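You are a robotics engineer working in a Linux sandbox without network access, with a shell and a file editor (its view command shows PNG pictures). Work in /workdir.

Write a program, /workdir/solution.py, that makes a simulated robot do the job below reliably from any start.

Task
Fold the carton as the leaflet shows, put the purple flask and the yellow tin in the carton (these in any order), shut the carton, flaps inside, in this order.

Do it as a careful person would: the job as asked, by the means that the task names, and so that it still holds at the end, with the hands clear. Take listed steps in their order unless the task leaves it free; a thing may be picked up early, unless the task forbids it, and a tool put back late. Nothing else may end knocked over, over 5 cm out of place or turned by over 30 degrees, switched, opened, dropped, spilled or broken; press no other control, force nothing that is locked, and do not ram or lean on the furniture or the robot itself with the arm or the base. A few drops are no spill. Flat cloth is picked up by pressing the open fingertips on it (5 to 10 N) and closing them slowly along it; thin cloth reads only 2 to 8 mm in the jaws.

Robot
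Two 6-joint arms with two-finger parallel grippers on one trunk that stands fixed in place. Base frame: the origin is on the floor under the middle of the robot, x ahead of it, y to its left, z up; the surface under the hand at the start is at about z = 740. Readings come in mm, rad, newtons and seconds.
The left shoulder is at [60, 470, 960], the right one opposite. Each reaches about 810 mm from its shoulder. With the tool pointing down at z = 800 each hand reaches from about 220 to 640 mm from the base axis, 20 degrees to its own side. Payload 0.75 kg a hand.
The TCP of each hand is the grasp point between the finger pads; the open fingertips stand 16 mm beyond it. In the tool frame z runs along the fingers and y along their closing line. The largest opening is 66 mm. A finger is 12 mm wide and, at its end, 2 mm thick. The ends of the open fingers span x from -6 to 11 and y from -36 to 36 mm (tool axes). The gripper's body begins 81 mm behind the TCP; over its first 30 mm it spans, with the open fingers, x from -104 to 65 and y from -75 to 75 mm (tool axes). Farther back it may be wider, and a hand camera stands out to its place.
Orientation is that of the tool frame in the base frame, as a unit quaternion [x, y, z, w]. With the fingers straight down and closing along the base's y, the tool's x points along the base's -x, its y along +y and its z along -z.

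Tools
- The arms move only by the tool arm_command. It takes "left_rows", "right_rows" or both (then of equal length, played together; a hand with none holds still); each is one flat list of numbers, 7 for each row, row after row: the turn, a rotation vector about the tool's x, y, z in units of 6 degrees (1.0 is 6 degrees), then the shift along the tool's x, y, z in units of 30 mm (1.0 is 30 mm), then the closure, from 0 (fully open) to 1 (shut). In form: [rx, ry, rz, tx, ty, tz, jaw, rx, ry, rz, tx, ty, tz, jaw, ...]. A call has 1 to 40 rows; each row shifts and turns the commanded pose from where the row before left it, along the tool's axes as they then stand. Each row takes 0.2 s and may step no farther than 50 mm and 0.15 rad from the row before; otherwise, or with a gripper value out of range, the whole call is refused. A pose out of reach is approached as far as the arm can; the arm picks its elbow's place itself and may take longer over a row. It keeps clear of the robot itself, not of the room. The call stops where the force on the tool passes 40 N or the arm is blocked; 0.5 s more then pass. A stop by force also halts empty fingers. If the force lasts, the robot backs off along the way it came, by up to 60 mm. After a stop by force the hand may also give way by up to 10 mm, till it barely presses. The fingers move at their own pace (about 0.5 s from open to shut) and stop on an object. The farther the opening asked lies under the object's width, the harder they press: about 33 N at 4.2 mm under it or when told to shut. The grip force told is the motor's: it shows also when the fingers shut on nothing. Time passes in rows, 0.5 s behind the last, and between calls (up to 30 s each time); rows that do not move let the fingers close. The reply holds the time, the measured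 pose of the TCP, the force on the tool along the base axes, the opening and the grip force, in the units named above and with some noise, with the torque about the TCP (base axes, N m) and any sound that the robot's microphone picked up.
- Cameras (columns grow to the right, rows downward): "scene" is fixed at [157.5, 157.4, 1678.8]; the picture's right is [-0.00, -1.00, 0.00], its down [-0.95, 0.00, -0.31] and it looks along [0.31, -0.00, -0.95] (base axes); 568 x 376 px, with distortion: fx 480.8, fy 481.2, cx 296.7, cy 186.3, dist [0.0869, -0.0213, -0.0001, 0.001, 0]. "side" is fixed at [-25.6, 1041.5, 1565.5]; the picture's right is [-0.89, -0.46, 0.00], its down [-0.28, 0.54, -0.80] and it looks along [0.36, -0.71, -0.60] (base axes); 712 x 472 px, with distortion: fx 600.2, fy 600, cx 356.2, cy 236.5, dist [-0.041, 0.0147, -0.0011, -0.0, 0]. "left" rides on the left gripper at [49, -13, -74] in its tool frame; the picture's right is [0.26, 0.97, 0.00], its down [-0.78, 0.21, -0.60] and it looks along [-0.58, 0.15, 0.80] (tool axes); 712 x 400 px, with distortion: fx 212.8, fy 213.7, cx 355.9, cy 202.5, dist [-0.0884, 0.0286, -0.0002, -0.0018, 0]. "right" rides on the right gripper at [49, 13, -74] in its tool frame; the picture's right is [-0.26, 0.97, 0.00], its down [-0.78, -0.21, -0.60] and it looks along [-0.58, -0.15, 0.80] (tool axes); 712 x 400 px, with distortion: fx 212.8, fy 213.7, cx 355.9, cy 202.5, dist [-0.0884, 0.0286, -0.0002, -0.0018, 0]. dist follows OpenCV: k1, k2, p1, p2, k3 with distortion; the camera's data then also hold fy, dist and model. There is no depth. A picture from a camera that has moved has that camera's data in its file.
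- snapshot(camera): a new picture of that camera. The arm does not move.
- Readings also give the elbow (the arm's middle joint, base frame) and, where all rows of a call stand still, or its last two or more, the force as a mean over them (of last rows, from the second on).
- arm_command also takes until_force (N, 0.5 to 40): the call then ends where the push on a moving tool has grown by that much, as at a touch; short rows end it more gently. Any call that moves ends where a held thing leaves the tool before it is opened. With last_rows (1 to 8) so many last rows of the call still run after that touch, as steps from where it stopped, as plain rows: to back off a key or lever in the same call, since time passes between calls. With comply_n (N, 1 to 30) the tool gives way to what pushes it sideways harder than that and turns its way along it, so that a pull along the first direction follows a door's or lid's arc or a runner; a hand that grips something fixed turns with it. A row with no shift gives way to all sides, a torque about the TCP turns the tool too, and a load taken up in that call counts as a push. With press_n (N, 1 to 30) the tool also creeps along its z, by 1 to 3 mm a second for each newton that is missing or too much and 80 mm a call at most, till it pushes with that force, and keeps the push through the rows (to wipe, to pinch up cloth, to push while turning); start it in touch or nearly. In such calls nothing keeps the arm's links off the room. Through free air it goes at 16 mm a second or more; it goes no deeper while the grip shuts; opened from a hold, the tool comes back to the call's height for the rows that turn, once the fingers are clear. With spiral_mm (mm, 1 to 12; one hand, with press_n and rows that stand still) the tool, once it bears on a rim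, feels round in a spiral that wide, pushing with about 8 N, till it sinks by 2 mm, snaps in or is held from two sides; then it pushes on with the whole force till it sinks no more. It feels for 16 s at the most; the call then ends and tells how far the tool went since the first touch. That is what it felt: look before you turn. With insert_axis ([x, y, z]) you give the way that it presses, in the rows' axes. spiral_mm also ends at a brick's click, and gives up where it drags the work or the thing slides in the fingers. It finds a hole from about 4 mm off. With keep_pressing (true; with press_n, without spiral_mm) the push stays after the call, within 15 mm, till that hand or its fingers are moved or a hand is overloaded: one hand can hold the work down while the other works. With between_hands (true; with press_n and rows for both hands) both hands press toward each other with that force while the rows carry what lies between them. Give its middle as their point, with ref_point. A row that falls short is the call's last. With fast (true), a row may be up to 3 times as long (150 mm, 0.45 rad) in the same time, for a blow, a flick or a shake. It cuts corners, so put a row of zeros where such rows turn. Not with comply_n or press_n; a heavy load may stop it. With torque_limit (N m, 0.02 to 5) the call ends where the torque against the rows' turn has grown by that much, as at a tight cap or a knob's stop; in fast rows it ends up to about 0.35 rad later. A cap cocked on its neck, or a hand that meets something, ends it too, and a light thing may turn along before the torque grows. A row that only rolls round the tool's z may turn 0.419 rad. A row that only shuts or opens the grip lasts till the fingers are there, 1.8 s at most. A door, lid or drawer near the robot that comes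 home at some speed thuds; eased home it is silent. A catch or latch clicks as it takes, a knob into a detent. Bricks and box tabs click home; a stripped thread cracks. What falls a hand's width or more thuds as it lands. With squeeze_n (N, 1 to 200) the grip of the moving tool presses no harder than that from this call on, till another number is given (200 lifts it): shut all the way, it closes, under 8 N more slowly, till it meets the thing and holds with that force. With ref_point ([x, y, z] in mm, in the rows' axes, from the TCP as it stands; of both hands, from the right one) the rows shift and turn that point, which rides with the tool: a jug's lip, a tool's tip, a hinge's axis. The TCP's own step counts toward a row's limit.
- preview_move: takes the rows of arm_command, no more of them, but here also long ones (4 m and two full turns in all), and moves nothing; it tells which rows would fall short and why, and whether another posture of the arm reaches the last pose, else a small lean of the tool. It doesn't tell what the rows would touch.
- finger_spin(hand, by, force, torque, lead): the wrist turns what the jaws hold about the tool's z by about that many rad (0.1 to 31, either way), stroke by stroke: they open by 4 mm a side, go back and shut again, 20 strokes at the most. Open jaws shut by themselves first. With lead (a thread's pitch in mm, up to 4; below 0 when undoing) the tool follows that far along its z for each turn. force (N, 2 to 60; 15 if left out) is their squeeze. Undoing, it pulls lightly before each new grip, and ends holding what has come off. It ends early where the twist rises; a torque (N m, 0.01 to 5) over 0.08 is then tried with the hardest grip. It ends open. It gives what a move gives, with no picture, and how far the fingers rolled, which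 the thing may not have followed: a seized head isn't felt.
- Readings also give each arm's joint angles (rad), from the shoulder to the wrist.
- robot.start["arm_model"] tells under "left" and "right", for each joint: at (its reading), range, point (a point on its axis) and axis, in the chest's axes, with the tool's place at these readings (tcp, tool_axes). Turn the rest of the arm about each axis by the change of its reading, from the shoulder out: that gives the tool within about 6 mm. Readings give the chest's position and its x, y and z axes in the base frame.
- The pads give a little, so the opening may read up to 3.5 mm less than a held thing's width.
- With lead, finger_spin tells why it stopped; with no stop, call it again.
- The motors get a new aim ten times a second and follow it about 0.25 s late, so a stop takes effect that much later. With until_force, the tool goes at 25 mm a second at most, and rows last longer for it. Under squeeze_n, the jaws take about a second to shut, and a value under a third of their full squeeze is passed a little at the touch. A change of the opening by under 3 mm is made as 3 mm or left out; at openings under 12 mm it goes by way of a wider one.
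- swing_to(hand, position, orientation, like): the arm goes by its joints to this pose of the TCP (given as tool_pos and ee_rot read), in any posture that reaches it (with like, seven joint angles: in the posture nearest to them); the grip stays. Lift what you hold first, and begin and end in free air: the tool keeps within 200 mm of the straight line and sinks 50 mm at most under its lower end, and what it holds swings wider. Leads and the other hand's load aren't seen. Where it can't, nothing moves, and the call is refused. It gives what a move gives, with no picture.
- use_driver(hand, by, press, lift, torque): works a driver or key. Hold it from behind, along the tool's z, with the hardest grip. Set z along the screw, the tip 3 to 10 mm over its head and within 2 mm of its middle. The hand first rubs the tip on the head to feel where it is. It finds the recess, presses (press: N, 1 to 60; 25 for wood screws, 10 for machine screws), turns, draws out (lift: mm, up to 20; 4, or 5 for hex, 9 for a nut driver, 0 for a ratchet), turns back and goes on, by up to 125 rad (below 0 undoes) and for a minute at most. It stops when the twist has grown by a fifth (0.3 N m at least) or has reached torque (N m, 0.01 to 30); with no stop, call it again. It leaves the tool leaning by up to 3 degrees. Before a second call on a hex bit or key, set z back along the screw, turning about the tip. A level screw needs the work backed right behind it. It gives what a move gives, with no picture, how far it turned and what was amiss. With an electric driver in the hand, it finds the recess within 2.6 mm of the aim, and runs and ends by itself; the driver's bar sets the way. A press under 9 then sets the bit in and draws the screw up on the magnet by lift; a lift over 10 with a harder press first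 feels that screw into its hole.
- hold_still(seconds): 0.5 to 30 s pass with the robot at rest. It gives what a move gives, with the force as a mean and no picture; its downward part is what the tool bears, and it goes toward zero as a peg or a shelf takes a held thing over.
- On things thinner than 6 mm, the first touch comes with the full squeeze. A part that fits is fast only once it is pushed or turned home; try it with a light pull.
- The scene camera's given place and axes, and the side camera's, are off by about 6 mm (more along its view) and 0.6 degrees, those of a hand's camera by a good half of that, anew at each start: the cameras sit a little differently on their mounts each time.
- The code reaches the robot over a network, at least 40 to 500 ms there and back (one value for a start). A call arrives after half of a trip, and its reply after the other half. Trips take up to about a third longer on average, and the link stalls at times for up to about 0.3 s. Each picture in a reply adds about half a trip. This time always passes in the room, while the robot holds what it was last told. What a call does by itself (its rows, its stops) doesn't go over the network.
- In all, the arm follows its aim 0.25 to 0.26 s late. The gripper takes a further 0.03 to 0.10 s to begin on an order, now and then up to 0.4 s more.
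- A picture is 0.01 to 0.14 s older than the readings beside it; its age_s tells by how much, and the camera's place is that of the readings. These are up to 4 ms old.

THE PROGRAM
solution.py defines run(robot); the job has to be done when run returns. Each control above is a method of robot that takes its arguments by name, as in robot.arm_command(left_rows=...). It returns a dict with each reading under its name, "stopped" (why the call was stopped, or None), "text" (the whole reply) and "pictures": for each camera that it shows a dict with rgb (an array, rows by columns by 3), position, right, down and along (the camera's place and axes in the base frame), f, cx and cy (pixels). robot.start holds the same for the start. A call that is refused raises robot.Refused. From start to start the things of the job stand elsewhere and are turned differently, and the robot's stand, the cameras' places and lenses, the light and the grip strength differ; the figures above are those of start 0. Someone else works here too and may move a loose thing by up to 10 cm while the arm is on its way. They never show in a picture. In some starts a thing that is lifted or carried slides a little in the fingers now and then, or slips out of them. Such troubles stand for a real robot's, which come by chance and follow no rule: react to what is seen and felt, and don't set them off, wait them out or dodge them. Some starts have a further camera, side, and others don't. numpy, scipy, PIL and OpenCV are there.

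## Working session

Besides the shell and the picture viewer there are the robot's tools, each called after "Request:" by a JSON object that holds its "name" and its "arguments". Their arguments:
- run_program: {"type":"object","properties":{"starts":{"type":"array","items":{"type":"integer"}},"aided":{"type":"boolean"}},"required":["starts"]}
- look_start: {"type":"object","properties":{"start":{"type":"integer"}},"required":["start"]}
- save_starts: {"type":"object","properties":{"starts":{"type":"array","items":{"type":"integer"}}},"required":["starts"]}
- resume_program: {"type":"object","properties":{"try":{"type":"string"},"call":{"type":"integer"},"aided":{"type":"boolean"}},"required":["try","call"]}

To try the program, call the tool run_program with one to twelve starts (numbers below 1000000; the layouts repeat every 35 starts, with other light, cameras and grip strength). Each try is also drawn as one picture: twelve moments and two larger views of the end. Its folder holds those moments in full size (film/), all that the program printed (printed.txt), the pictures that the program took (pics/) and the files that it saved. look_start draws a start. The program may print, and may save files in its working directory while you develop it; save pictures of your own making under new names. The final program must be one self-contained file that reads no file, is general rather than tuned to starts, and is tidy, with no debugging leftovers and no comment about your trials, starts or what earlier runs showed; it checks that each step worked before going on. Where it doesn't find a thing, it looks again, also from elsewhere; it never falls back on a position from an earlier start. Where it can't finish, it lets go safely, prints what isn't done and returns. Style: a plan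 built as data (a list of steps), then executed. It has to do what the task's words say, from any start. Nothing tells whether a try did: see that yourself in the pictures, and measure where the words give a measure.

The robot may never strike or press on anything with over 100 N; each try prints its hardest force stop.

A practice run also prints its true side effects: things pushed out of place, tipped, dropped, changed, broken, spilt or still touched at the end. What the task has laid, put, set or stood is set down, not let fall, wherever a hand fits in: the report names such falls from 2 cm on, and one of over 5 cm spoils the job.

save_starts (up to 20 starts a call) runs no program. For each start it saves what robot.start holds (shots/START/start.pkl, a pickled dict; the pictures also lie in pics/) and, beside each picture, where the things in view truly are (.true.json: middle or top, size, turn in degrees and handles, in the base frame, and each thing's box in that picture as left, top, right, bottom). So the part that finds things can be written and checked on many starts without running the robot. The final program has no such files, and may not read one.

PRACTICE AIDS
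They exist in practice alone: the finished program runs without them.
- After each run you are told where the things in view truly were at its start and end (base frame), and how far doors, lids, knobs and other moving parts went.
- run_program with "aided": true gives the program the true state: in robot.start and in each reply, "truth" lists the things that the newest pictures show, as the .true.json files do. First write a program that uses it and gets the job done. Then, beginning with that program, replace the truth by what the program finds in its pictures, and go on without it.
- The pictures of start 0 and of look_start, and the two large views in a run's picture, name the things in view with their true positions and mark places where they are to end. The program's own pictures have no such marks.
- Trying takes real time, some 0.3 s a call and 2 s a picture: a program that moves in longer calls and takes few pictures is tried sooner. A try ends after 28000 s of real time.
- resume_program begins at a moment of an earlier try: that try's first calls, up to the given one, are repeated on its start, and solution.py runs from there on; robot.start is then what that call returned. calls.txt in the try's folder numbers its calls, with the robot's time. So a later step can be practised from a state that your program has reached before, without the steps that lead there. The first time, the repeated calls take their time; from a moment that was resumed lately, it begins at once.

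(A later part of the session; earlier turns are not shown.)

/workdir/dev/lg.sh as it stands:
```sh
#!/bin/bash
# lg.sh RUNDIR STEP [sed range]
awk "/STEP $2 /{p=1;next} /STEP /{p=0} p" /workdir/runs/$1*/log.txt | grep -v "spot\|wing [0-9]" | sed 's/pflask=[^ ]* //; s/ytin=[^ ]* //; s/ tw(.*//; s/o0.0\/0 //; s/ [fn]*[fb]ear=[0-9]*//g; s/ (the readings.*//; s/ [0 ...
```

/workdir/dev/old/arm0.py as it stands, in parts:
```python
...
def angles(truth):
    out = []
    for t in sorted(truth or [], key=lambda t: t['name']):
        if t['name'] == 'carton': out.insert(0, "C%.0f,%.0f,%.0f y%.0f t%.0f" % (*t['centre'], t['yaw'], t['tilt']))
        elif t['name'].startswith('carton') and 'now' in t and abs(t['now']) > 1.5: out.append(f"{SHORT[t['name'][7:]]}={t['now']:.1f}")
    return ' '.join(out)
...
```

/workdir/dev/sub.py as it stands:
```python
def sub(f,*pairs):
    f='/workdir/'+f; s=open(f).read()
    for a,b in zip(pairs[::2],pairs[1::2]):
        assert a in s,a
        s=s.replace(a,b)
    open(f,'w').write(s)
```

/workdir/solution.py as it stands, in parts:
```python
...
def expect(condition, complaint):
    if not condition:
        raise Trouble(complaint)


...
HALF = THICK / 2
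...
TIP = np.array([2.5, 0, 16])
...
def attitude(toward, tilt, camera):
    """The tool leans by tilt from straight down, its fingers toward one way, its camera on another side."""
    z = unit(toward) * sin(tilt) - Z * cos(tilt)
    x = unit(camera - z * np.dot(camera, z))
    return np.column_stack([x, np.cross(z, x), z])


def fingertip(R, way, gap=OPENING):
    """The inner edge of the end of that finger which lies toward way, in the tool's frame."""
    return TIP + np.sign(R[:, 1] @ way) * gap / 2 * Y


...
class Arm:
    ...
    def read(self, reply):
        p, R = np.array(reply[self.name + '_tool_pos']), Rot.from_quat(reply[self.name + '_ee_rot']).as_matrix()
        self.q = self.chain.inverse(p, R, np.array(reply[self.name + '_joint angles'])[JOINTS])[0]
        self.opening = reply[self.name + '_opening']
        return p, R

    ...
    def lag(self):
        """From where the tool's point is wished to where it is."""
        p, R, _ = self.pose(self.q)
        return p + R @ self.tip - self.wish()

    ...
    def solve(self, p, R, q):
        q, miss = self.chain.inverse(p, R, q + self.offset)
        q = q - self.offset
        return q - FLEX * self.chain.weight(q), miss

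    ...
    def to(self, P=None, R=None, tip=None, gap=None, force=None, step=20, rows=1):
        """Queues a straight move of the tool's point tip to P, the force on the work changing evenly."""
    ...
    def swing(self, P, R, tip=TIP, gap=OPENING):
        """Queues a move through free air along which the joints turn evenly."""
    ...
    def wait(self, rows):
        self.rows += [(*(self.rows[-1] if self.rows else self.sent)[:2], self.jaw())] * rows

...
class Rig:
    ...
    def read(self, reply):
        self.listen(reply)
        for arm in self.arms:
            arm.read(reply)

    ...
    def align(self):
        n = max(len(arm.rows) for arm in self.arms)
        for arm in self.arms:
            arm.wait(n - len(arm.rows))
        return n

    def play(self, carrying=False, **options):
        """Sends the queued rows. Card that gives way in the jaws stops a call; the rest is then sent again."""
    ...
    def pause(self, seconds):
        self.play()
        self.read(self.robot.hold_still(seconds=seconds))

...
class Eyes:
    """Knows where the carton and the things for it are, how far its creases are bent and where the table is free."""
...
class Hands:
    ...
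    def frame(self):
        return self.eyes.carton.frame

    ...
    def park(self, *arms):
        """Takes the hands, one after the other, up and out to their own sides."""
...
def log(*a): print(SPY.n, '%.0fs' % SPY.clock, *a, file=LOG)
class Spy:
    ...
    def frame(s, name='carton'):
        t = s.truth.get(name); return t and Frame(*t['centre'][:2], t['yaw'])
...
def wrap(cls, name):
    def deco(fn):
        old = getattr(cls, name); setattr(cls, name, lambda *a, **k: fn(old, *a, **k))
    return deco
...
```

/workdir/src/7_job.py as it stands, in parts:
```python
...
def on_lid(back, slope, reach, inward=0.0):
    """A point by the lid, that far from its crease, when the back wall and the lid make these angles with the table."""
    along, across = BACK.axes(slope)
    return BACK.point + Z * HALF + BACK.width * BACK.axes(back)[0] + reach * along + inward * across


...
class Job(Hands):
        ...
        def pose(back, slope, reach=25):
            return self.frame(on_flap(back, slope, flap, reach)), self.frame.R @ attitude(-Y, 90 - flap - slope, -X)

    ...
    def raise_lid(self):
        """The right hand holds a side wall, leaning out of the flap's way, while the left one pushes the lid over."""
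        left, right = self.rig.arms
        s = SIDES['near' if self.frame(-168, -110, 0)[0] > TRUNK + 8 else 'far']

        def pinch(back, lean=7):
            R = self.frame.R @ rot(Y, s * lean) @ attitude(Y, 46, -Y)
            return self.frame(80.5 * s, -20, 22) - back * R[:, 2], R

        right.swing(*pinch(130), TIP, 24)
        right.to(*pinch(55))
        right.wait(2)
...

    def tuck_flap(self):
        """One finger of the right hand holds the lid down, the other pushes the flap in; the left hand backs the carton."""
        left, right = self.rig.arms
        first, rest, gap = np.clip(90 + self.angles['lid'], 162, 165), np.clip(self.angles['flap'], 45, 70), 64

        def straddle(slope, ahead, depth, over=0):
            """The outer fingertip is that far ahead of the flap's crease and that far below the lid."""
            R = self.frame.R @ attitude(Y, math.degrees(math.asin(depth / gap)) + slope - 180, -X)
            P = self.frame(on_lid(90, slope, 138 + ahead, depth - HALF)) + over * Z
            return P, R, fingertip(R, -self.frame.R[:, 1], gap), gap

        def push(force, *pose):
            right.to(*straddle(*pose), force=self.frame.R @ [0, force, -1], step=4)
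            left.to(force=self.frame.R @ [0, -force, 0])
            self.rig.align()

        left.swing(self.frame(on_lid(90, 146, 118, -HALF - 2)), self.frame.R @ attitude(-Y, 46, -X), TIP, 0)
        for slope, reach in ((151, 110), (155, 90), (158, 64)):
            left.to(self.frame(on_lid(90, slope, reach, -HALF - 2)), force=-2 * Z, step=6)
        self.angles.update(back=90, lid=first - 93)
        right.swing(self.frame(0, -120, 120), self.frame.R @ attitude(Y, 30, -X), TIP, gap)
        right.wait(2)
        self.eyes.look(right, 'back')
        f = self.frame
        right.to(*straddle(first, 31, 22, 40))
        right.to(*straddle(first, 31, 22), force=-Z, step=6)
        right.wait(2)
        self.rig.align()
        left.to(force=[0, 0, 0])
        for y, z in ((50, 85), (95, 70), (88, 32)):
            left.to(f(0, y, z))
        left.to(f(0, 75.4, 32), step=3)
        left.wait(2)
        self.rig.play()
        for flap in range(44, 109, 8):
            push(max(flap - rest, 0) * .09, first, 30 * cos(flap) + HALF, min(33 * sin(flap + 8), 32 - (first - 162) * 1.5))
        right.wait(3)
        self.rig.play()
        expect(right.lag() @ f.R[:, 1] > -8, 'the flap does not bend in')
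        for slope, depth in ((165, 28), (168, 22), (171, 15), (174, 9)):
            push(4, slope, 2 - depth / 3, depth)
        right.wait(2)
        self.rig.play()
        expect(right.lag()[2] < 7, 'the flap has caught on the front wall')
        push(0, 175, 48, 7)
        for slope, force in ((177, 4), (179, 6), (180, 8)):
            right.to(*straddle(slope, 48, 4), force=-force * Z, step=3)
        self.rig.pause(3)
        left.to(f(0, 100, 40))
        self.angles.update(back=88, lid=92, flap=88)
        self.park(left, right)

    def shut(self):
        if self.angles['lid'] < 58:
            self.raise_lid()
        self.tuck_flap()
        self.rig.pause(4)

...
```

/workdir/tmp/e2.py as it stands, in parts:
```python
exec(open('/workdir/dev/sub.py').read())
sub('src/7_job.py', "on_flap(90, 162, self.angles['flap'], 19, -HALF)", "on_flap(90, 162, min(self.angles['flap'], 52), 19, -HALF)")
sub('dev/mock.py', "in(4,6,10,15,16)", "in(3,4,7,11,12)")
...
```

```bash
cd /workdir; python3 - <<'E'
import re
s=open('src/7_job.py').read()
a=s.index("    def tuck_flap(self):"); b=s.index("    def shut(self):")
new='''    def tuck_flap(self):
        """One finger of the right hand holds the lid down, the other pushes the flap in; the left hand backs the carton."""
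        left, right = self.rig.arms
        first = np.clip(90 + self.angles['lid'], 161, 165)

        def straddle(slope, ahead, depth, over=0):
            """The outer fingertip is that far ahead of the flap's crease and that far below the lid."""
            gap = math.hypot(ahead + 29, depth)
            R = self.frame.R @ attitude(Y, math.degrees(math.asin(depth / gap)) + slope - 180, -X)
            P = self.frame(on_lid(90, slope, 138 + ahead, depth - HALF)) + over * Z
            return P, R, fingertip(R, -self.frame.R[:, 1], gap), gap

        def push(slope, ahead, depth, force, down=1):
            right.to(*straddle(slope, ahead, depth), force=self.frame.R @ [0, force, -down], step=4)
            left.to(force=self.frame.R @ [0, -force, 0])
            self.rig.align()

        left.swing(self.frame(on_lid(90, 146, 118, -HALF - 2)), self.frame.R @ attitude(-Y, 46, -X), TIP, 0)
        for slope, reach in ((151, 110), (155, 90), (158, 64)):
            left.to(self.frame(on_lid(90, slope, reach, -HALF - 2)), force=-2 * Z, step=6)
        self.angles.update(back=90, lid=first - 93)
        right.swing(self.frame(0, -120, 120), self.frame.R @ attitude(Y, 30, -X), TIP, 64)
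        right.wait(2)
        self.eyes.look(right, 'back')
        f = self.frame
        right.to(*straddle(first, 31, 24, 40))
        right.to(*straddle(first, 31, 24), force=-Z, step=6)
        right.wait(2)
        self.rig.align()
        left.to(force=[0, 0, 0])
        for y, z in ((50, 85), (95, 70), (88, 32)):
            left.to(f(0, y, z))
        left.to(f(0, 75.4, 32), step=3)
        left.wait(2)
        self.rig.play()
        for ahead, depth, force in ((22, 29, 0), (16, 32, .5), (10, 33, 1.2), (4, 32, 2), (-1, 28, 2.8), (-4, 24, 3.5), (-6, 21, 4)):
            push(first, ahead, depth, force)
        right.wait(3)
        self.rig.play()
        expect(right.lag() @ f.R[:, 1] > -8, 'the flap does not bend in')
        push(170.5, -6, 20, 4)
        right.wait(2)
        self.rig.play()
        expect(right.lag()[2] < 7, 'the flap has caught on the front wall')
        for slope, depth, down in ((172, 14, 3), (175, 7, 5), (178, 0, 7), (180, -4, 9)):
            push(slope, 8, depth, 0, down)
        self.rig.pause(3)
        left.to(f(0, 100, 40))
        self.angles.update(back=88, lid=92, flap=88)
        self.park(left, right)

'''
open('src/7_job.py','w').write(s[:a]+new+s[b:])
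E
cat tmp/one.py; cat > tmp/inj.py <<'E'
TRIES = 1
INJ = (0, 0)
@wrap(Job, 'tuck_flap')
def _(old, job):
    look = Eyes.look
    def shifted(eyes, arm, *a):
        v = look(eyes, arm, *a); arm.offset = arm.offset - np.linalg.solve(arm.pose(arm.q)[2], np.r_[0, INJ[0], INJ[1], 0, 0, 0]); return v
    Eyes.look = shifted
    try: old(job)
    finally: Eyes.look = look
E
dev/b.sh 99 False "('090',17)" tmp/inj.py; sed -i 's/> TRUNK + 8 else/> TRUNK + 888 else/' solution.py; python3 dev/mock.py 2>&1 | tail -3
```

```text
TRIES = 1
```

Request:
{"name": "resume_program", "arguments": {"try": "090_start53", "call": 342, "aided": true}}

```text
start 53: the program ran to its end; ended at 1147 s after 26 calls; force stops 0; side effects: none; picture: runs/092_start53/film.png
truly, at the start (base frame, mm): carton middle [346.0, -118.0, 741.0], turned 5.0 degrees; purple flask middle [494.0, 132.0, 753.0], turned 109.0 degrees; carton inside top [346.0, -117.0, 743.0], turned 5.0 degrees; yellow tin middle [538.0, -21.0, 753.0], turned 82.0 degrees; carton left side middle [246.0, -127.0, 741.0], turned to 0.0 degrees (shut 90.0, open 0.0); carton left lid wing middle [240.0, 57.0, 741.0], turned to 0.0 degrees (shut 90.0, open 0.0); carton lid flap middle [325.0, 146.0, 741.0], turned to 0.0 degrees (shut 90.0, open 0.0); carton left front ear middle [254.0, -220.0, 741.0], turned to 0.0 degrees (shut 90.0, open 0.0); carton lid middle [331.0, 62.0, 741.0], turned to 0.0 degrees (shut 90.0, open 0.0); carton left back ear middle [239.0, -34.0, 741.0], turned to 0.0 degrees (shut 90.0, open 0.0); carton front wall middle [354.0, -211.0, 741.0], turned to -0.0 degrees (shut 90.0, open 0.0); carton back wall middle [339.0, -25.0, 741.0], turned to -0.0 degrees (shut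 90.0, open 0.0); carton wall top middle [356.0, -234.0, 741.0], turned to 0.0 degrees (shut 90.0, open 0.0); carton inner wall middle [358.0, -255.0, 741.0], turned to 0.0 degrees (shut 90.0, open 0.0); carton right lid wing middle [422.0, 72.0, 741.0], turned to 0.0 degrees (shut 90.0, open 0.0); carton right side middle [447.0, -110.0, 741.0], turned to 0.0 degrees (shut 90.0, open 0.0)
truly, at the end (base frame, mm): carton middle [359.0, -22.0, 741.0], turned 1.0 degrees; purple flask middle [389.0, -16.0, 756.0], turned 2.0 degrees; carton inside top [359.0, -21.0, 743.0], turned 1.0 degrees; yellow tin middle [331.0, 6.0, 756.0], turned 110.0 degrees; orange roller middle [322.0, -390.0, 755.0], turned 180.0 degrees; orange roller middle [376.0, -390.0, 755.0], turned 0.0 degrees; turntable base middle [389.0, -545.0, 764.0], turned -90.0 degrees; orange roller middle [434.0, -390.0, 755.0], turned 180.0 degrees; brass pinion middle [225.0, -460.0, 750.0], turned 90.0 degrees; battery cell middle [350.0, -322.0, 752.0], turned -90.0 degrees; blue gear middle [225.0, -395.0, 750.0], turned 90.0 degrees; parts board middle [405.0, -350.0, 743.0], turned -90.0 degrees; orange roller middle [490.0, -390.0, 755.0], turned 180.0 degrees; purple t-shirt middle [384.0, 659.0, 758.0], its own corners (two of the hem, then the upper outer ends) [[167.0, 773.0, 742.0], [217.0, 477.0, 742.0], [482.0, 414.0, 743.0], [499.0, 803.0, 748.0]], the middle of its top edge [551.0, 667.0, 747.0], 34% lying open; battery cell middle [460.0, -322.0, 752.0], turned -90.0 degrees; large gear middle [225.0, -315.0, 752.0], turned 90.0 degrees
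truly, parts that move: carton left side turns from 90 (shut) to 0 (open) degrees: 0 at the start, 0 to 90.3 on the way, 90.2 at the end; carton left lid wing turns from 90 (shut) to 0 (open) degrees: 0 at the start, 0 to 94.8 on the way, 94.8 at the end; carton lid flap turns from 90 (shut) to 0 (open) degrees: 0 at the start, 0 to 129.2 on the way, 86 at the end; carton left front ear turns from 90 (shut) to 0 (open) degrees: 0 at the start, 0 to 0 on the way, 0 at the end; carton lid turns from 90 (shut) to 0 (open) degrees: 0 at the start, -0.6 to 93.1 on the way, 93.1 at the end; carton left back ear turns from 90 (shut) to 0 (open) degrees: 0 at the start, 0 to 90 on the way, 89.3 at the end; carton front wall turns from 90 (shut) to 0 (open) degrees: -0 at the start, -0 to 89.3 on the way, 89.2 at the end; carton back wall turns from 90 (shut) to 0 (open) degrees: -0 at the start, -0 to 90.7 on the way, 86.7 at the end
ok to 18
END carton=359,-22,741,1,0 pflask=389,-16,756,2,0 ytin=331,6,756,110,0 nside=90 nwing=95 flap=86 nfear=90 lid=93 nbear=89 front=89 back=87 top=83 inner=96 fwing=100 fside=89 fbear=90 ffear=90
```

```bash
cd /workdir; dev/lg.sh 092_start53 17 '9,30p'
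```

```text
352 l(1 14 71) e(1 -2 4) F(1 -2 -4) r(-1 -122 120) e(-1 -2 0) F(2 3 -2) o63.8/64  carton=357,-15,741,1,0 lid=63 
353 look right (359.4 -26.2 -0.0) err(2.4 -11.2 -1.0) 106/0
354 l(0 74 33) e(0 -1 1) F(-1 2 1) r(-1 -95 73) e(-1 -1 -0) F(0 0 1) o63.8/65  carton=357,-18,741,2,0 lid=71 
355 ! arm_command stopped in row 15 (right hand): the held thing left the tool; the commanded pose is now the measured one
358 l(1 70 36) e(1 -5 4) F(-2 2 1) r(1 -57 64) e(1 0 0) F(-0 3 -1) o32.7/31  carton=359,-22,741,2,0 flap=123 
359 l(1 70 36) e(1 -5 4) F(-2 1 1) r(-0 -57 45) e(-0 3 2) F(-1 0 -1) o30.8/30  flap=129 lid=78 
360 l(1 76 31) e(1 1 -1) F(0 -1 -0) r(-1 -73 42) e(-1 -1 -2) F(-1 -1 -4) o37.6/37  flap=89 lid=92 
361 held 
364 held 
365 r(1 -18 138) e(1 2 3) F(-0 -0 -2) o66.1/66  flap=86 lid=93 back=87 
366 look right (361.9 -30.8 0.0) err(2.9 -8.8 -1.0) 138/0
366 measure lid 88.5 true 93
366 measure flap 97.5 true 86
367 >> ok to 18
368 >> END carton=359,-22,741,1,0 nside=90 nwing=95 flap=86 lid=93 front=89 back=87 top=83 inner=96 fwing=100 fside=89
```

```bash
cd /workdir; python3 - <<'E'
exec(open('/workdir/dev/sub.py').read())
sub('src/7_job.py', "left.to(force=self.frame.R @ [0, -force, 0])\n            self.rig.align()\n\n        left.swing", "left.to(force=self.frame.R @ [0, -force / 2, 0])\n            self.rig.align()\n\n        left.swing")
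E
cat > tmp/inj.py <<'E'
TRIES = 1
_q = open('/workdir/tmp/injq.txt').read().split('\n'); INJ = eval(_q[0] or '(0,0)')
@wrap(Job, 'tuck_flap')
def _(old, job):
    open('/workdir/tmp/injq.txt', 'w').write('\n'.join(_q[1:])); log('INJ', INJ)
    look = Eyes.look
    def shifted(eyes, arm, *a):
        v = look(eyes, arm, *a); arm.offset = arm.offset - np.linalg.solve(arm.pose(arm.q)[2], np.r_[0, INJ[0], INJ[1], 0, 0, 0]); return v
    Eyes.look = shifted
    try: old(job)
    finally: Eyes.look = look
E
printf '(-6,0)\n(8,0)\n(-3,-6)\n(0,6)\n' > tmp/injq.txt
dev/b.sh 99 False "('090',17)" tmp/inj.py; sed -i 's/> TRUNK + 8 else/> TRUNK + 888 else/' solution.py
```

```text
(no output)
```

Request:
{"name": "resume_program", "arguments": {"try": "090_start53", "call": 342, "aided": true}}

```text
start 53: the program ran to its end; ended at 1123 s after 16 calls; force stops 0; side effects: none; picture: runs/093_start53/film.png
truly, at the start (base frame, mm): carton middle [346.0, -118.0, 741.0], turned 5.0 degrees; purple flask middle [494.0, 132.0, 753.0], turned 109.0 degrees; carton inside top [346.0, -117.0, 743.0], turned 5.0 degrees; yellow tin middle [538.0, -21.0, 753.0], turned 82.0 degrees; carton left side middle [246.0, -127.0, 741.0], turned to 0.0 degrees (shut 90.0, open 0.0); carton left lid wing middle [240.0, 57.0, 741.0], turned to 0.0 degrees (shut 90.0, open 0.0); carton lid flap middle [325.0, 146.0, 741.0], turned to 0.0 degrees (shut 90.0, open 0.0); carton left front ear middle [254.0, -220.0, 741.0], turned to 0.0 degrees (shut 90.0, open 0.0); carton lid middle [331.0, 62.0, 741.0], turned to 0.0 degrees (shut 90.0, open 0.0); carton left back ear middle [239.0, -34.0, 741.0], turned to 0.0 degrees (shut 90.0, open 0.0); carton front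 wall middle [354.0, -211.0, 741.0], turned to -0.0 degrees (shut 90.0, open 0.0); carton back wall middle [339.0, -25.0, 741.0], turned to -0.0 degrees (shut 90.0, open 0.0); carton wall top middle [356.0, -234.0, 741.0], turned to 0.0 degrees (shut 90.0, open 0.0); carton inner wall middle [358.0, -255.0, 741.0], turned to 0.0 degrees (shut 90.0, open 0.0); carton right lid wing middle [422.0, 72.0, 741.0], turned to 0.0 degrees (shut 90.0, open 0.0); carton right side middle [447.0, -110.0, 741.0], turned to 0.0 degrees (shut 90.0, open 0.0)
truly, at the end (base frame, mm): carton middle [359.0, -76.0, 741.0], turned 2.0 degrees; purple flask middle [390.0, -69.0, 756.0], turned 3.0 degrees; carton inside top [359.0, -75.0, 743.0], turned 2.0 degrees; yellow tin middle [332.0, -49.0, 756.0], turned 111.0 degrees; orange roller middle [322.0, -390.0, 755.0], turned 180.0 degrees; orange roller middle [376.0, -390.0, 755.0], turned 0.0 degrees; turntable base middle [389.0, -545.0, 764.0], turned -90.0 degrees; orange roller middle [434.0, -390.0, 755.0], turned 180.0 degrees; brass pinion middle [225.0, -460.0, 750.0], turned 90.0 degrees; blue gear middle [225.0, -395.0, 750.0], turned 90.0 degrees; battery cell middle [350.0, -322.0, 752.0], turned -90.0 degrees; parts board middle [405.0, -350.0, 743.0], turned -90.0 degrees; orange roller middle [490.0, -390.0, 755.0], turned 180.0 degrees; purple t-shirt middle [384.0, 659.0, 758.0], its own corners (two of the hem, then the upper outer ends) [[167.0, 773.0, 742.0], [217.0, 477.0, 742.0], [482.0, 414.0, 743.0], [499.0, 803.0, 748.0]], the middle of its top edge [551.0, 667.0, 747.0], 34% lying open; battery cell middle [460.0, -322.0, 752.0], turned -90.0 degrees; large gear middle [225.0, -315.0, 752.0], turned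 90.0 degrees
truly, parts that move: carton left side turns from 90 (shut) to 0 (open) degrees: 0 at the start, 0 to 90.3 on the way, 90.3 at the end; carton left lid wing turns from 90 (shut) to 0 (open) degrees: 0 at the start, 0 to 94.8 on the way, 93.8 at the end; carton lid flap turns from 90 (shut) to 0 (open) degrees: 0 at the start, 0 to 78.5 on the way, 75.9 at the end; carton left front ear turns from 90 (shut) to 0 (open) degrees: 0 at the start, 0 to 0 on the way, 0 at the end; carton lid turns from 90 (shut) to 0 (open) degrees: 0 at the start, -0.6 to 77.7 on the way, 77.7 at the end; carton left back ear turns from 90 (shut) to 0 (open) degrees: 0 at the start, 0 to 90 on the way, 89.1 at the end; carton front wall turns from 90 (shut) to 0 (open) degrees: -0 at the start, -0 to 89.2 on the way, 89.2 at the end; carton back wall turns from 90 (shut) to 0 (open) degrees: -0 at the start, -0 to 90.7 on the way, 84.2 at the end
Trouble with "shut the carton, flaps inside": the flap has caught on the front wall
FAILED 17 shut the carton, flaps inside
END carton=359,-76,741,2,0 pflask=390,-69,756,3,0 ytin=332,-49,756,111,0 nside=90 nwing=94 flap=76 nfear=90 lid=78 nbear=89 front=89 back=84 top=83 inner=96 fwing=100 fside=89 fbear=89 ffear=90
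```

Request:
{"name": "resume_program", "arguments": {"try": "090_start53", "call": 342, "aided": true}}

```text
start 53: the program ran to its end; ended at 1144 s after 23 calls; force stops 0; side effects: none; picture: runs/094_start53/film.png
truly, at the start (base frame, mm): carton middle [346.0, -118.0, 741.0], turned 5.0 degrees; purple flask middle [494.0, 132.0, 753.0], turned 109.0 degrees; carton inside top [346.0, -117.0, 743.0], turned 5.0 degrees; yellow tin middle [538.0, -21.0, 753.0], turned 82.0 degrees; carton left side middle [246.0, -127.0, 741.0], turned to 0.0 degrees (shut 90.0, open 0.0); carton left lid wing middle [240.0, 57.0, 741.0], turned to 0.0 degrees (shut 90.0, open 0.0); carton lid flap middle [325.0, 146.0, 741.0], turned to 0.0 degrees (shut 90.0, open 0.0); carton left front ear middle [254.0, -220.0, 741.0], turned to 0.0 degrees (shut 90.0, open 0.0); carton lid middle [331.0, 62.0, 741.0], turned to 0.0 degrees (shut 90.0, open 0.0); carton left back ear middle [239.0, -34.0, 741.0], turned to 0.0 degrees (shut 90.0, open 0.0); carton front wall middle [354.0, -211.0, 741.0], turned to -0.0 degrees (shut 90.0, open 0.0); carton back wall middle [339.0, -25.0, 741.0], turned to -0.0 degrees (shut 90.0, open 0.0); carton wall top middle [356.0, -234.0, 741.0], turned to 0.0 degrees (shut 90.0, open 0.0); carton inner wall middle [358.0, -255.0, 741.0], turned to 0.0 degrees (shut 90.0, open 0.0); carton right lid wing middle [422.0, 72.0, 741.0], turned to 0.0 degrees (shut 90.0, open 0.0); carton right side middle [447.0, -110.0, 741.0], turned to 0.0 degrees (shut 90.0, open 0.0)
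truly, at the end (base frame, mm): carton middle [357.0, -20.0, 741.0], turned 1.0 degrees; purple flask middle [387.0, -13.0, 756.0], turned 2.0 degrees; carton inside top [357.0, -18.0, 743.0], turned 1.0 degrees; yellow tin middle [330.0, 8.0, 756.0], turned 110.0 degrees; orange roller middle [322.0, -390.0, 755.0], turned 180.0 degrees; orange roller middle [376.0, -390.0, 755.0], turned 0.0 degrees; turntable base middle [389.0, -545.0, 764.0], turned -90.0 degrees; orange roller middle [434.0, -390.0, 755.0], turned 180.0 degrees; brass pinion middle [225.0, -460.0, 750.0], turned 90.0 degrees; battery cell middle [350.0, -322.0, 752.0], turned -90.0 degrees; blue gear middle [225.0, -395.0, 750.0], turned 90.0 degrees; parts board middle [405.0, -350.0, 743.0], turned -90.0 degrees; orange roller middle [490.0, -390.0, 755.0], turned 180.0 degrees; battery cell middle [460.0, -322.0, 752.0], turned -90.0 degrees; purple t-shirt middle [384.0, 659.0, 758.0], its own corners (two of the hem, then the upper outer ends) [[167.0, 773.0, 742.0], [217.0, 477.0, 742.0], [482.0, 414.0, 743.0], [499.0, 803.0, 748.0]], the middle of its top edge [551.0, 667.0, 747.0], 34% lying open; large gear middle [225.0, -315.0, 752.0], turned 90.0 degrees
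truly, parts that move: carton left side turns from 90 (shut) to 0 (open) degrees: 0 at the start, 0 to 90.3 on the way, 90.2 at the end; carton left lid wing turns from 90 (shut) to 0 (open) degrees: 0 at the start, 0 to 94.8 on the way, 94.8 at the end; carton lid flap turns from 90 (shut) to 0 (open) degrees: 0 at the start, 0 to 135.4 on the way, 85.8 at the end; carton left front ear turns from 90 (shut) to 0 (open) degrees: 0 at the start, 0 to 0 on the way, 0 at the end; carton lid turns from 90 (shut) to 0 (open) degrees: 0 at the start, -0.5 to 94 on the way, 94 at the end; carton left back ear turns from 90 (shut) to 0 (open) degrees: 0 at the start, 0 to 90 on the way, 89.9 at the end; carton front wall turns from 90 (shut) to 0 (open) degrees: -0 at the start, -0 to 89.2 on the way, 89.2 at the end; carton back wall turns from 90 (shut) to 0 (open) degrees: -0 at the start, -0 to 90.7 on the way, 88.6 at the end
ok to 18
END carton=357,-20,741,1,0 pflask=387,-13,756,2,0 ytin=330,8,756,110,0 nside=90 nwing=95 flap=86 nfear=90 lid=94 nbear=90 front=89 back=89 top=83 inner=96 fwing=100 fside=89 fbear=89 ffear=90
```

Request:
{"name": "resume_program", "arguments": {"try": "090_start53", "call": 342, "aided": true}}

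```text
start 53: the program ran to its end; ended at 1147 s after 26 calls; force stops 0; side effects: none; picture: runs/095_start53/film.png
truly, at the start (base frame, mm): carton middle [346.0, -118.0, 741.0], turned 5.0 degrees; purple flask middle [494.0, 132.0, 753.0], turned 109.0 degrees; carton inside top [346.0, -117.0, 743.0], turned 5.0 degrees; yellow tin middle [538.0, -21.0, 753.0], turned 82.0 degrees; carton left side middle [246.0, -127.0, 741.0], turned to 0.0 degrees (shut 90.0, open 0.0); carton left lid wing middle [240.0, 57.0, 741.0], turned to 0.0 degrees (shut 90.0, open 0.0); carton lid flap middle [325.0, 146.0, 741.0], turned to 0.0 degrees (shut 90.0, open 0.0); carton left front ear middle [254.0, -220.0, 741.0], turned to 0.0 degrees (shut 90.0, open 0.0); carton lid middle [331.0, 62.0, 741.0], turned to 0.0 degrees (shut 90.0, open 0.0); carton left back ear middle [239.0, -34.0, 741.0], turned to 0.0 degrees (shut 90.0, open 0.0); carton front wall middle [354.0, -211.0, 741.0], turned to -0.0 degrees (shut 90.0, open 0.0); carton back wall middle [339.0, -25.0, 741.0], turned to -0.0 degrees (shut 90.0, open 0.0); carton wall top middle [356.0, -234.0, 741.0], turned to 0.0 degrees (shut 90.0, open 0.0); carton inner wall middle [358.0, -255.0, 741.0], turned to 0.0 degrees (shut 90.0, open 0.0); carton right lid wing middle [422.0, 72.0, 741.0], turned to 0.0 degrees (shut 90.0, open 0.0); carton right side middle [447.0, -110.0, 741.0], turned to 0.0 degrees (shut 90.0, open 0.0)
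truly, at the end (base frame, mm): carton middle [357.0, -30.0, 741.0], turned 1.0 degrees; purple flask middle [388.0, -22.0, 756.0], turned 2.0 degrees; carton inside top [357.0, -28.0, 743.0], turned 1.0 degrees; yellow tin middle [330.0, 0.0, 756.0], turned 110.0 degrees; orange roller middle [322.0, -390.0, 755.0], turned 180.0 degrees; orange roller middle [376.0, -390.0, 755.0], turned 0.0 degrees; turntable base middle [389.0, -545.0, 764.0], turned -90.0 degrees; orange roller middle [434.0, -390.0, 755.0], turned 180.0 degrees; brass pinion middle [225.0, -460.0, 750.0], turned 90.0 degrees; battery cell middle [350.0, -322.0, 752.0], turned -90.0 degrees; blue gear middle [225.0, -395.0, 750.0], turned 90.0 degrees; parts board middle [405.0, -350.0, 743.0], turned -90.0 degrees; orange roller middle [490.0, -390.0, 755.0], turned 180.0 degrees; purple t-shirt middle [384.0, 659.0, 758.0], its own corners (two of the hem, then the upper outer ends) [[167.0, 773.0, 742.0], [217.0, 477.0, 742.0], [482.0, 414.0, 743.0], [499.0, 803.0, 748.0]], the middle of its top edge [551.0, 667.0, 747.0], 34% lying open; battery cell middle [460.0, -322.0, 752.0], turned -90.0 degrees; large gear middle [225.0, -315.0, 752.0], turned 90.0 degrees
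truly, parts that move: carton left side turns from 90 (shut) to 0 (open) degrees: 0 at the start, 0 to 90.3 on the way, 90.2 at the end; carton left lid wing turns from 90 (shut) to 0 (open) degrees: 0 at the start, 0 to 94.8 on the way, 94.5 at the end; carton lid flap turns from 90 (shut) to 0 (open) degrees: 0 at the start, 0 to 108.8 on the way, 83.5 at the end; carton left front ear turns from 90 (shut) to 0 (open) degrees: 0 at the start, 0 to 0 on the way, 0 at the end; carton lid turns from 90 (shut) to 0 (open) degrees: 0 at the start, -0.6 to 95.9 on the way, 95.8 at the end; carton left back ear turns from 90 (shut) to 0 (open) degrees: 0 at the start, 0 to 90 on the way, 89.3 at the end; carton front wall turns from 90 (shut) to 0 (open) degrees: -0 at the start, -0 to 89.2 on the way, 89.2 at the end; carton back wall turns from 90 (shut) to 0 (open) degrees: -0 at the start, -0 to 90.7 on the way, 86.9 at the end
ok to 18
END carton=357,-30,741,1,0 pflask=388,-22,756,2,0 ytin=330,0,756,110,0 nside=90 nwing=94 flap=84 nfear=90 lid=96 nbear=89 front=89 back=87 top=84 inner=95 fwing=100 fside=90 fbear=89 ffear=90
```

Request:
{"name": "resume_program", "arguments": {"try": "090_start53", "call": 342, "aided": true}}

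```text
start 53: the program ran to its end; ended at 1124 s after 16 calls; force stops 0; side effects: none; picture: runs/096_start53/film.png
truly, at the start (base frame, mm): carton middle [346.0, -118.0, 741.0], turned 5.0 degrees; purple flask middle [494.0, 132.0, 753.0], turned 109.0 degrees; carton inside top [346.0, -117.0, 743.0], turned 5.0 degrees; yellow tin middle [538.0, -21.0, 753.0], turned 82.0 degrees; carton left side middle [246.0, -127.0, 741.0], turned to 0.0 degrees (shut 90.0, open 0.0); carton left lid wing middle [240.0, 57.0, 741.0], turned to 0.0 degrees (shut 90.0, open 0.0); carton lid flap middle [325.0, 146.0, 741.0], turned to 0.0 degrees (shut 90.0, open 0.0); carton left front ear middle [254.0, -220.0, 741.0], turned to 0.0 degrees (shut 90.0, open 0.0); carton lid middle [331.0, 62.0, 741.0], turned to 0.0 degrees (shut 90.0, open 0.0); carton left back ear middle [239.0, -34.0, 741.0], turned to 0.0 degrees (shut 90.0, open 0.0); carton front wall middle [354.0, -211.0, 741.0], turned to -0.0 degrees (shut 90.0, open 0.0); carton back wall middle [339.0, -25.0, 741.0], turned to -0.0 degrees (shut 90.0, open 0.0); carton wall top middle [356.0, -234.0, 741.0], turned to 0.0 degrees (shut 90.0, open 0.0); carton inner wall middle [358.0, -255.0, 741.0], turned to 0.0 degrees (shut 90.0, open 0.0); carton right lid wing middle [422.0, 72.0, 741.0], turned to 0.0 degrees (shut 90.0, open 0.0); carton right side middle [447.0, -110.0, 741.0], turned to 0.0 degrees (shut 90.0, open 0.0)
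truly, at the end (base frame, mm): carton middle [358.0, -68.0, 741.0], turned 1.0 degrees; purple flask middle [389.0, -61.0, 756.0], turned 1.0 degrees; carton inside top [358.0, -66.0, 743.0], turned 1.0 degrees; yellow tin middle [331.0, -41.0, 756.0], turned 110.0 degrees; orange roller middle [322.0, -390.0, 755.0], turned 180.0 degrees; orange roller middle [376.0, -390.0, 755.0], turned 0.0 degrees; turntable base middle [389.0, -545.0, 764.0], turned -90.0 degrees; orange roller middle [434.0, -390.0, 755.0], turned 180.0 degrees; brass pinion middle [225.0, -460.0, 750.0], turned 90.0 degrees; battery cell middle [350.0, -322.0, 752.0], turned -90.0 degrees; blue gear middle [225.0, -395.0, 750.0], turned 90.0 degrees; parts board middle [405.0, -350.0, 743.0], turned -90.0 degrees; orange roller middle [490.0, -390.0, 755.0], turned 180.0 degrees; purple t-shirt middle [384.0, 659.0, 758.0], its own corners (two of the hem, then the upper outer ends) [[167.0, 773.0, 742.0], [217.0, 477.0, 742.0], [482.0, 414.0, 743.0], [499.0, 803.0, 748.0]], the middle of its top edge [551.0, 667.0, 747.0], 34% lying open; battery cell middle [460.0, -322.0, 752.0], turned -90.0 degrees; large gear middle [225.0, -315.0, 752.0], turned 90.0 degrees
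truly, parts that move: carton left side turns from 90 (shut) to 0 (open) degrees: 0 at the start, 0 to 90.3 on the way, 90.3 at the end; carton left lid wing turns from 90 (shut) to 0 (open) degrees: 0 at the start, 0 to 94.8 on the way, 94.8 at the end; carton lid flap turns from 90 (shut) to 0 (open) degrees: 0 at the start, 0 to 89.8 on the way, 89.3 at the end; carton left front ear turns from 90 (shut) to 0 (open) degrees: 0 at the start, 0 to 0 on the way, 0 at the end; carton lid turns from 90 (shut) to 0 (open) degrees: 0 at the start, -0.6 to 71.8 on the way, 71.8 at the end; carton left back ear turns from 90 (shut) to 0 (open) degrees: 0 at the start, 0 to 90 on the way, 89 at the end; carton front wall turns from 90 (shut) to 0 (open) degrees: -0 at the start, -0 to 89.2 on the way, 89.2 at the end; carton back wall turns from 90 (shut) to 0 (open) degrees: -0 at the start, -0 to 90.7 on the way, 82.8 at the end
Trouble with "shut the carton, flaps inside": the flap has caught on the front wall
FAILED 17 shut the carton, flaps inside
END carton=358,-68,741,1,0 pflask=389,-61,756,1,0 ytin=331,-41,756,110,0 nside=90 nwing=95 flap=89 nfear=90 lid=72 nbear=89 front=89 back=83 top=83 inner=96 fwing=100 fside=89 fbear=89 ffear=90
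```

```bash
cd /workdir; for r in 093 094 095 096; do echo == $r; dev/lg.sh ${r}_start53 17 '9,30p' | grep -v "held $\|look\|measure"; done
```

```text
== 093
351 INJ (-6, 0)
352 l(1 14 71) e(1 -2 4) F(0 0 -4) r(-2 -121 120) e(-2 -1 0) F(1 2 -1) o63.8/64  carton=357,-15,741,2,0 lid=63 
354 l(0 74 32) e(0 -1 0) F(-1 2 1) r(-1 -93 72) e(-1 -0 -1) F(-1 -1 2) o63.8/65  carton=357,-18,741,2,0 lid=72 
355 l(2 74 33) e(2 -2 1) F(-2 2 4) r(2 -58 75) e(2 -1 11) F(3 7 -13) o43.3/31  carton=360,-21,741,2,0 flap=78 lid=67 back=85 
356 l(3 74 32) e(3 -1 0) F(-3 1 3) r(4 -63 50) e(4 -3 8) F(1 7 -13) o44.1/30  carton=362,-21,742,2,0 flap=76 lid=78 
356 >> Trouble with "shut the carton, flaps inside": the flap has caught on the front wall
356 >> FAILED 17 shut the carton, flaps inside
357 carton=359,-76,741,2,0 
358 >> END carton=359,-76,741,2,0 nside=90 nwing=94 flap=76 lid=78 front=89 back=84 top=83 inner=96 fwing=100 fside=89
== 094
351 INJ (8, 0)
352 l(0 14 71) e(0 -2 4) F(0 -0 -3) r(-1 -122 120) e(-1 -2 0) F(1 2 -1) o63.8/64  carton=357,-15,741,2,0 lid=63 
354 l(-0 74 32) e(-0 -2 0) F(-2 4 3) r(-1 -94 72) e(-1 -1 -1) F(0 -0 1) o63.8/65  carton=357,-19,741,2,0 lid=70 
355 l(0 73 32) e(0 -2 0) F(-1 1 4) r(-1 -57 65) e(-1 -0 1) F(0 4 -1) o29.6/31  flap=134 
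356 l(1 73 32) e(1 -2 0) F(-2 2 4) r(-0 -58 46) e(-0 1 3) F(1 6 -5) o30.0/30  lid=79 
357 l(1 74 32) e(1 -2 0) F(-2 4 4) r(-1 -75 43) e(-1 -3 -2) F(-1 -1 -4) o37.2/37  flap=87 lid=93 
362 r(-2 -19 137) e(-2 1 2) F(0 -1 -1) o66.1/66  back=89 
364 >> ok to 18
365 >> END carton=357,-20,741,1,0 nside=90 nwing=95 flap=86 lid=94 front=89 back=89 top=83 inner=96 fwing=100 fside=89
== 095
351 INJ (-3, -6)
352 l(1 14 71) e(1 -2 4) F(-1 2 -2) r(-2 -122 120) e(-2 -2 -0) F(0 0 0) o63.8/64  carton=357,-15,741,2,0 lid=63 
354 l(-1 74 33) e(-1 -1 1) F(-1 2 2) r(-2 -94 71) e(-2 -1 -2) F(0 -1 3) o63.8/65  carton=357,-18,741,2,0 lid=76 
358 l(2 74 33) e(2 -2 1) F(-2 2 3) r(2 -57 66) e(2 0 2) F(0 6 -3) o29.3/31  carton=361,-21,741,2,0 flap=109 lid=78 back=86 
359 l(2 73 33) e(2 -3 1) F(-3 4 3) r(0 -58 44) e(0 2 1) F(-1 2 -1) o30.4/30  lid=87 
360 l(2 74 32) e(2 -1 -0) F(-2 4 3) r(-0 -73 48) e(-0 -1 4) F(0 -0 -10) o38.8/37  carton=357,-30,741,2,0 flap=84 lid=96 
365 r(0 -18 138) e(0 2 3) F(0 -0 -2) o66.1/66   
367 >> ok to 18
368 >> END carton=357,-30,741,1,0 nside=90 nwing=94 flap=84 lid=96 front=89 back=87 top=84 inner=95 fwing=100 fside=90
== 096
351 INJ (0, 6)
352 l(1 15 71) e(1 -1 4) F(1 -2 -5) r(-2 -122 119) e(-2 -2 -1) F(1 2 -1) o63.8/64  carton=357,-14,741,1,0 lid=63 
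354 l(-0 74 33) e(-0 -1 1) F(0 -0 -1) r(-1 -94 72) e(-1 -1 -1) F(-1 -2 3) o63.8/65  carton=357,-17,741,1,0 lid=68 
355 l(3 73 33) e(3 -2 1) F(-2 2 3) r(2 -55 76) e(2 2 13) F(2 4 -12) o41.0/31  carton=359,-20,741,2,0 flap=90 lid=58 back=88 
356 l(4 75 33) e(4 -1 1) F(-3 1 3) r(5 -59 57) e(5 0 14) F(3 10 -17) o41.0/30  carton=361,-21,741,2,0 lid=72 back=83 
356 >> Trouble with "shut the carton, flaps inside": the flap has caught on the front wall
356 >> FAILED 17 shut the carton, flaps inside
357 carton=358,-68,741,1,0 
358 >> END carton=358,-68,741,1,0 nside=90 nwing=95 flap=89 lid=72 front=89 back=83 top=83 inner=96 fwing=100 fside=89
```

```bash
cd /workdir; python3 - <<'E'
exec(open('/workdir/dev/sub.py').read())
sub('src/7_job.py', "gap = math.hypot(ahead + 29, depth)", "gap = min(math.hypot(ahead + 38, depth), 64)",
 "straddle(first, 31, 24, 40)", "straddle(first, 31, 22, 40)", "straddle(first, 31, 24)", "straddle(first, 31, 22)",
 "((22, 29, 0), (16, 32, .5), (10, 33, 1.2), (4, 32, 2), (-1, 28, 2.8), (-4, 24, 3.5), (-6, 21, 4))",
 "((18, 23, 0), (12, 26, 1), (6, 28, 2), (-1, 27, 3), (-5, 21, 4))",
 "push(170.5, -6, 20, 4)", "push(170.5, -5, 20, 4)", "(180, -4, 9)", "(180, -4, 10)")
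E
printf '(-7,0)\n(0,6)\n(8,3)\n(-5,-5)\n' > tmp/injq.txt
dev/b.sh 99 False "('090',17)" tmp/inj.py; sed -i 's/> TRUNK + 8 else/> TRUNK + 888 else/' solution.py
```

```text
(no output)
```

Request:
{"name": "resume_program", "arguments": {"try": "090_start53", "call": 342, "aided": true}}

```text
start 53: the program ran to its end; ended at 1144 s after 23 calls; force stops 0; side effects: none; picture: runs/097_start53/film.png
truly, at the start (base frame, mm): carton middle [346.0, -118.0, 741.0], turned 5.0 degrees; purple flask middle [494.0, 132.0, 753.0], turned 109.0 degrees; carton inside top [346.0, -117.0, 743.0], turned 5.0 degrees; yellow tin middle [538.0, -21.0, 753.0], turned 82.0 degrees; carton left side middle [246.0, -127.0, 741.0], turned to 0.0 degrees (shut 90.0, open 0.0); carton left lid wing middle [240.0, 57.0, 741.0], turned to 0.0 degrees (shut 90.0, open 0.0); carton lid flap middle [325.0, 146.0, 741.0], turned to 0.0 degrees (shut 90.0, open 0.0); carton left front ear middle [254.0, -220.0, 741.0], turned to 0.0 degrees (shut 90.0, open 0.0); carton lid middle [331.0, 62.0, 741.0], turned to 0.0 degrees (shut 90.0, open 0.0); carton left back ear middle [239.0, -34.0, 741.0], turned to 0.0 degrees (shut 90.0, open 0.0); carton front wall middle [354.0, -211.0, 741.0], turned to -0.0 degrees (shut 90.0, open 0.0); carton back wall middle [339.0, -25.0, 741.0], turned to -0.0 degrees (shut 90.0, open 0.0); carton wall top middle [356.0, -234.0, 741.0], turned to 0.0 degrees (shut 90.0, open 0.0); carton inner wall middle [358.0, -255.0, 741.0], turned to 0.0 degrees (shut 90.0, open 0.0); carton right lid wing middle [422.0, 72.0, 741.0], turned to 0.0 degrees (shut 90.0, open 0.0); carton right side middle [447.0, -110.0, 741.0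], turned to 0.0 degrees (shut 90.0, open 0.0)
truly, at the end (base frame, mm): carton middle [358.0, -28.0, 741.0], turned 2.0 degrees; purple flask middle [388.0, -21.0, 756.0], turned 2.0 degrees; carton inside top [358.0, -26.0, 743.0], turned 2.0 degrees; yellow tin middle [329.0, -2.0, 756.0], turned 112.0 degrees; orange roller middle [322.0, -390.0, 755.0], turned 180.0 degrees; orange roller middle [376.0, -390.0, 755.0], turned 0.0 degrees; turntable base middle [389.0, -545.0, 764.0], turned -90.0 degrees; orange roller middle [434.0, -390.0, 755.0], turned 180.0 degrees; brass pinion middle [225.0, -460.0, 750.0], turned 90.0 degrees; battery cell middle [350.0, -322.0, 752.0], turned -90.0 degrees; blue gear middle [225.0, -395.0, 750.0], turned 90.0 degrees; parts board middle [405.0, -350.0, 743.0], turned -90.0 degrees; orange roller middle [490.0, -390.0, 755.0], turned 180.0 degrees; purple t-shirt middle [384.0, 659.0, 758.0], its own corners (two of the hem, then the upper outer ends) [[167.0, 773.0, 742.0], [217.0, 477.0, 742.0], [482.0, 414.0, 743.0], [499.0, 803.0, 748.0]], the middle of its top edge [551.0, 667.0, 747.0], 34% lying open; battery cell middle [460.0, -322.0, 752.0], turned -90.0 degrees; large gear middle [225.0, -315.0, 752.0], turned 90.0 degrees
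truly, parts that move: carton left side turns from 90 (shut) to 0 (open) degrees: 0 at the start, 0 to 90.3 on the way, 90.2 at the end; carton left lid wing turns from 90 (shut) to 0 (open) degrees: 0 at the start, 0 to 94.8 on the way, 94.7 at the end; carton lid flap turns from 90 (shut) to 0 (open) degrees: 0 at the start, 0 to 95.2 on the way, 81.4 at the end; carton left front ear turns from 90 (shut) to 0 (open) degrees: 0 at the start, 0 to 0 on the way, 0 at the end; carton lid turns from 90 (shut) to 0 (open) degrees: 0 at the start, -0.5 to 95.8 on the way, 95.8 at the end; carton left back ear turns from 90 (shut) to 0 (open) degrees: 0 at the start, 0 to 90 on the way, 89.3 at the end; carton front wall turns from 90 (shut) to 0 (open) degrees: -0 at the start, -0 to 89.4 on the way, 89.3 at the end; carton back wall turns from 90 (shut) to 0 (open) degrees: -0 at the start, -0 to 90.7 on the way, 86.9 at the end
ok to 18
END carton=358,-28,741,2,0 pflask=388,-21,756,2,0 ytin=329,-2,756,112,0 nside=90 nwing=95 flap=81 nfear=90 lid=96 nbear=89 front=89 back=87 top=85 inner=96 fwing=100 fside=90 fbear=89 ffear=90
```

Request:
{"name": "resume_program", "arguments": {"try": "090_start53", "call": 342, "aided": true}}

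```text
start 53: the program ran to its end; ended at 1144 s after 23 calls; force stops 0; side effects: none; picture: runs/098_start53/film.png
truly, at the start (base frame, mm): carton middle [346.0, -118.0, 741.0], turned 5.0 degrees; purple flask middle [494.0, 132.0, 753.0], turned 109.0 degrees; carton inside top [346.0, -117.0, 743.0], turned 5.0 degrees; yellow tin middle [538.0, -21.0, 753.0], turned 82.0 degrees; carton left side middle [246.0, -127.0, 741.0], turned to 0.0 degrees (shut 90.0, open 0.0); carton left lid wing middle [240.0, 57.0, 741.0], turned to 0.0 degrees (shut 90.0, open 0.0); carton lid flap middle [325.0, 146.0, 741.0], turned to 0.0 degrees (shut 90.0, open 0.0); carton left front ear middle [254.0, -220.0, 741.0], turned to 0.0 degrees (shut 90.0, open 0.0); carton lid middle [331.0, 62.0, 741.0], turned to 0.0 degrees (shut 90.0, open 0.0); carton left back ear middle [239.0, -34.0, 741.0], turned to 0.0 degrees (shut 90.0, open 0.0); carton front wall middle [354.0, -211.0, 741.0], turned to -0.0 degrees (shut 90.0, open 0.0); carton back wall middle [339.0, -25.0, 741.0], turned to -0.0 degrees (shut 90.0, open 0.0); carton wall top middle [356.0, -234.0, 741.0], turned to 0.0 degrees (shut 90.0, open 0.0); carton inner wall middle [358.0, -255.0, 741.0], turned to 0.0 degrees (shut 90.0, open 0.0); carton right lid wing middle [422.0, 72.0, 741.0], turned to 0.0 degrees (shut 90.0, open 0.0); carton right side middle [447.0, -110.0, 741.0], turned to 0.0 degrees (shut 90.0, open 0.0)
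truly, at the end (base frame, mm): carton middle [358.0, -21.0, 741.0], turned 1.0 degrees; purple flask middle [389.0, -15.0, 756.0], turned 2.0 degrees; carton inside top [358.0, -20.0, 743.0], turned 1.0 degrees; yellow tin middle [330.0, 6.0, 756.0], turned 111.0 degrees; orange roller middle [322.0, -390.0, 755.0], turned 180.0 degrees; orange roller middle [376.0, -390.0, 755.0], turned 0.0 degrees; turntable base middle [389.0, -545.0, 764.0], turned -90.0 degrees; orange roller middle [434.0, -390.0, 755.0], turned 180.0 degrees; brass pinion middle [225.0, -460.0, 750.0], turned 90.0 degrees; battery cell middle [350.0, -322.0, 752.0], turned -90.0 degrees; blue gear middle [225.0, -395.0, 750.0], turned 90.0 degrees; parts board middle [405.0, -350.0, 743.0], turned -90.0 degrees; orange roller middle [490.0, -390.0, 755.0], turned 180.0 degrees; purple t-shirt middle [384.0, 659.0, 758.0], its own corners (two of the hem, then the upper outer ends) [[167.0, 773.0, 742.0], [217.0, 477.0, 742.0], [482.0, 414.0, 743.0], [499.0, 803.0, 748.0]], the middle of its top edge [551.0, 667.0, 747.0], 34% lying open; battery cell middle [460.0, -322.0, 752.0], turned -90.0 degrees; large gear middle [225.0, -315.0, 752.0], turned 90.0 degrees
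truly, parts that move: carton left side turns from 90 (shut) to 0 (open) degrees: 0 at the start, 0 to 90.3 on the way, 90.2 at the end; carton left lid wing turns from 90 (shut) to 0 (open) degrees: 0 at the start, 0 to 94.8 on the way, 94.4 at the end; carton lid flap turns from 90 (shut) to 0 (open) degrees: 0 at the start, 0 to 116.3 on the way, 84.9 at the end; carton left front ear turns from 90 (shut) to 0 (open) degrees: 0 at the start, 0 to 0 on the way, 0 at the end; carton lid turns from 90 (shut) to 0 (open) degrees: 0 at the start, -0.6 to 83 on the way, 82.8 at the end; carton left back ear turns from 90 (shut) to 0 (open) degrees: 0 at the start, 0 to 90 on the way, 89.1 at the end; carton front wall turns from 90 (shut) to 0 (open) degrees: -0 at the start, -0 to 89.2 on the way, 89.1 at the end; carton back wall turns from 90 (shut) to 0 (open) degrees: -0 at the start, -0 to 90.7 on the way, 85.3 at the end
Trouble with "shut the carton, flaps inside": the lid rests at 80 degrees
FAILED 17 shut the carton, flaps inside
END carton=358,-21,741,1,0 pflask=389,-15,756,2,0 ytin=330,6,756,111,0 nside=90 nwing=94 flap=85 nfear=90 lid=83 nbear=89 front=89 back=85 top=90 inner=88 fwing=100 fside=89 fbear=89 ffear=90
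```

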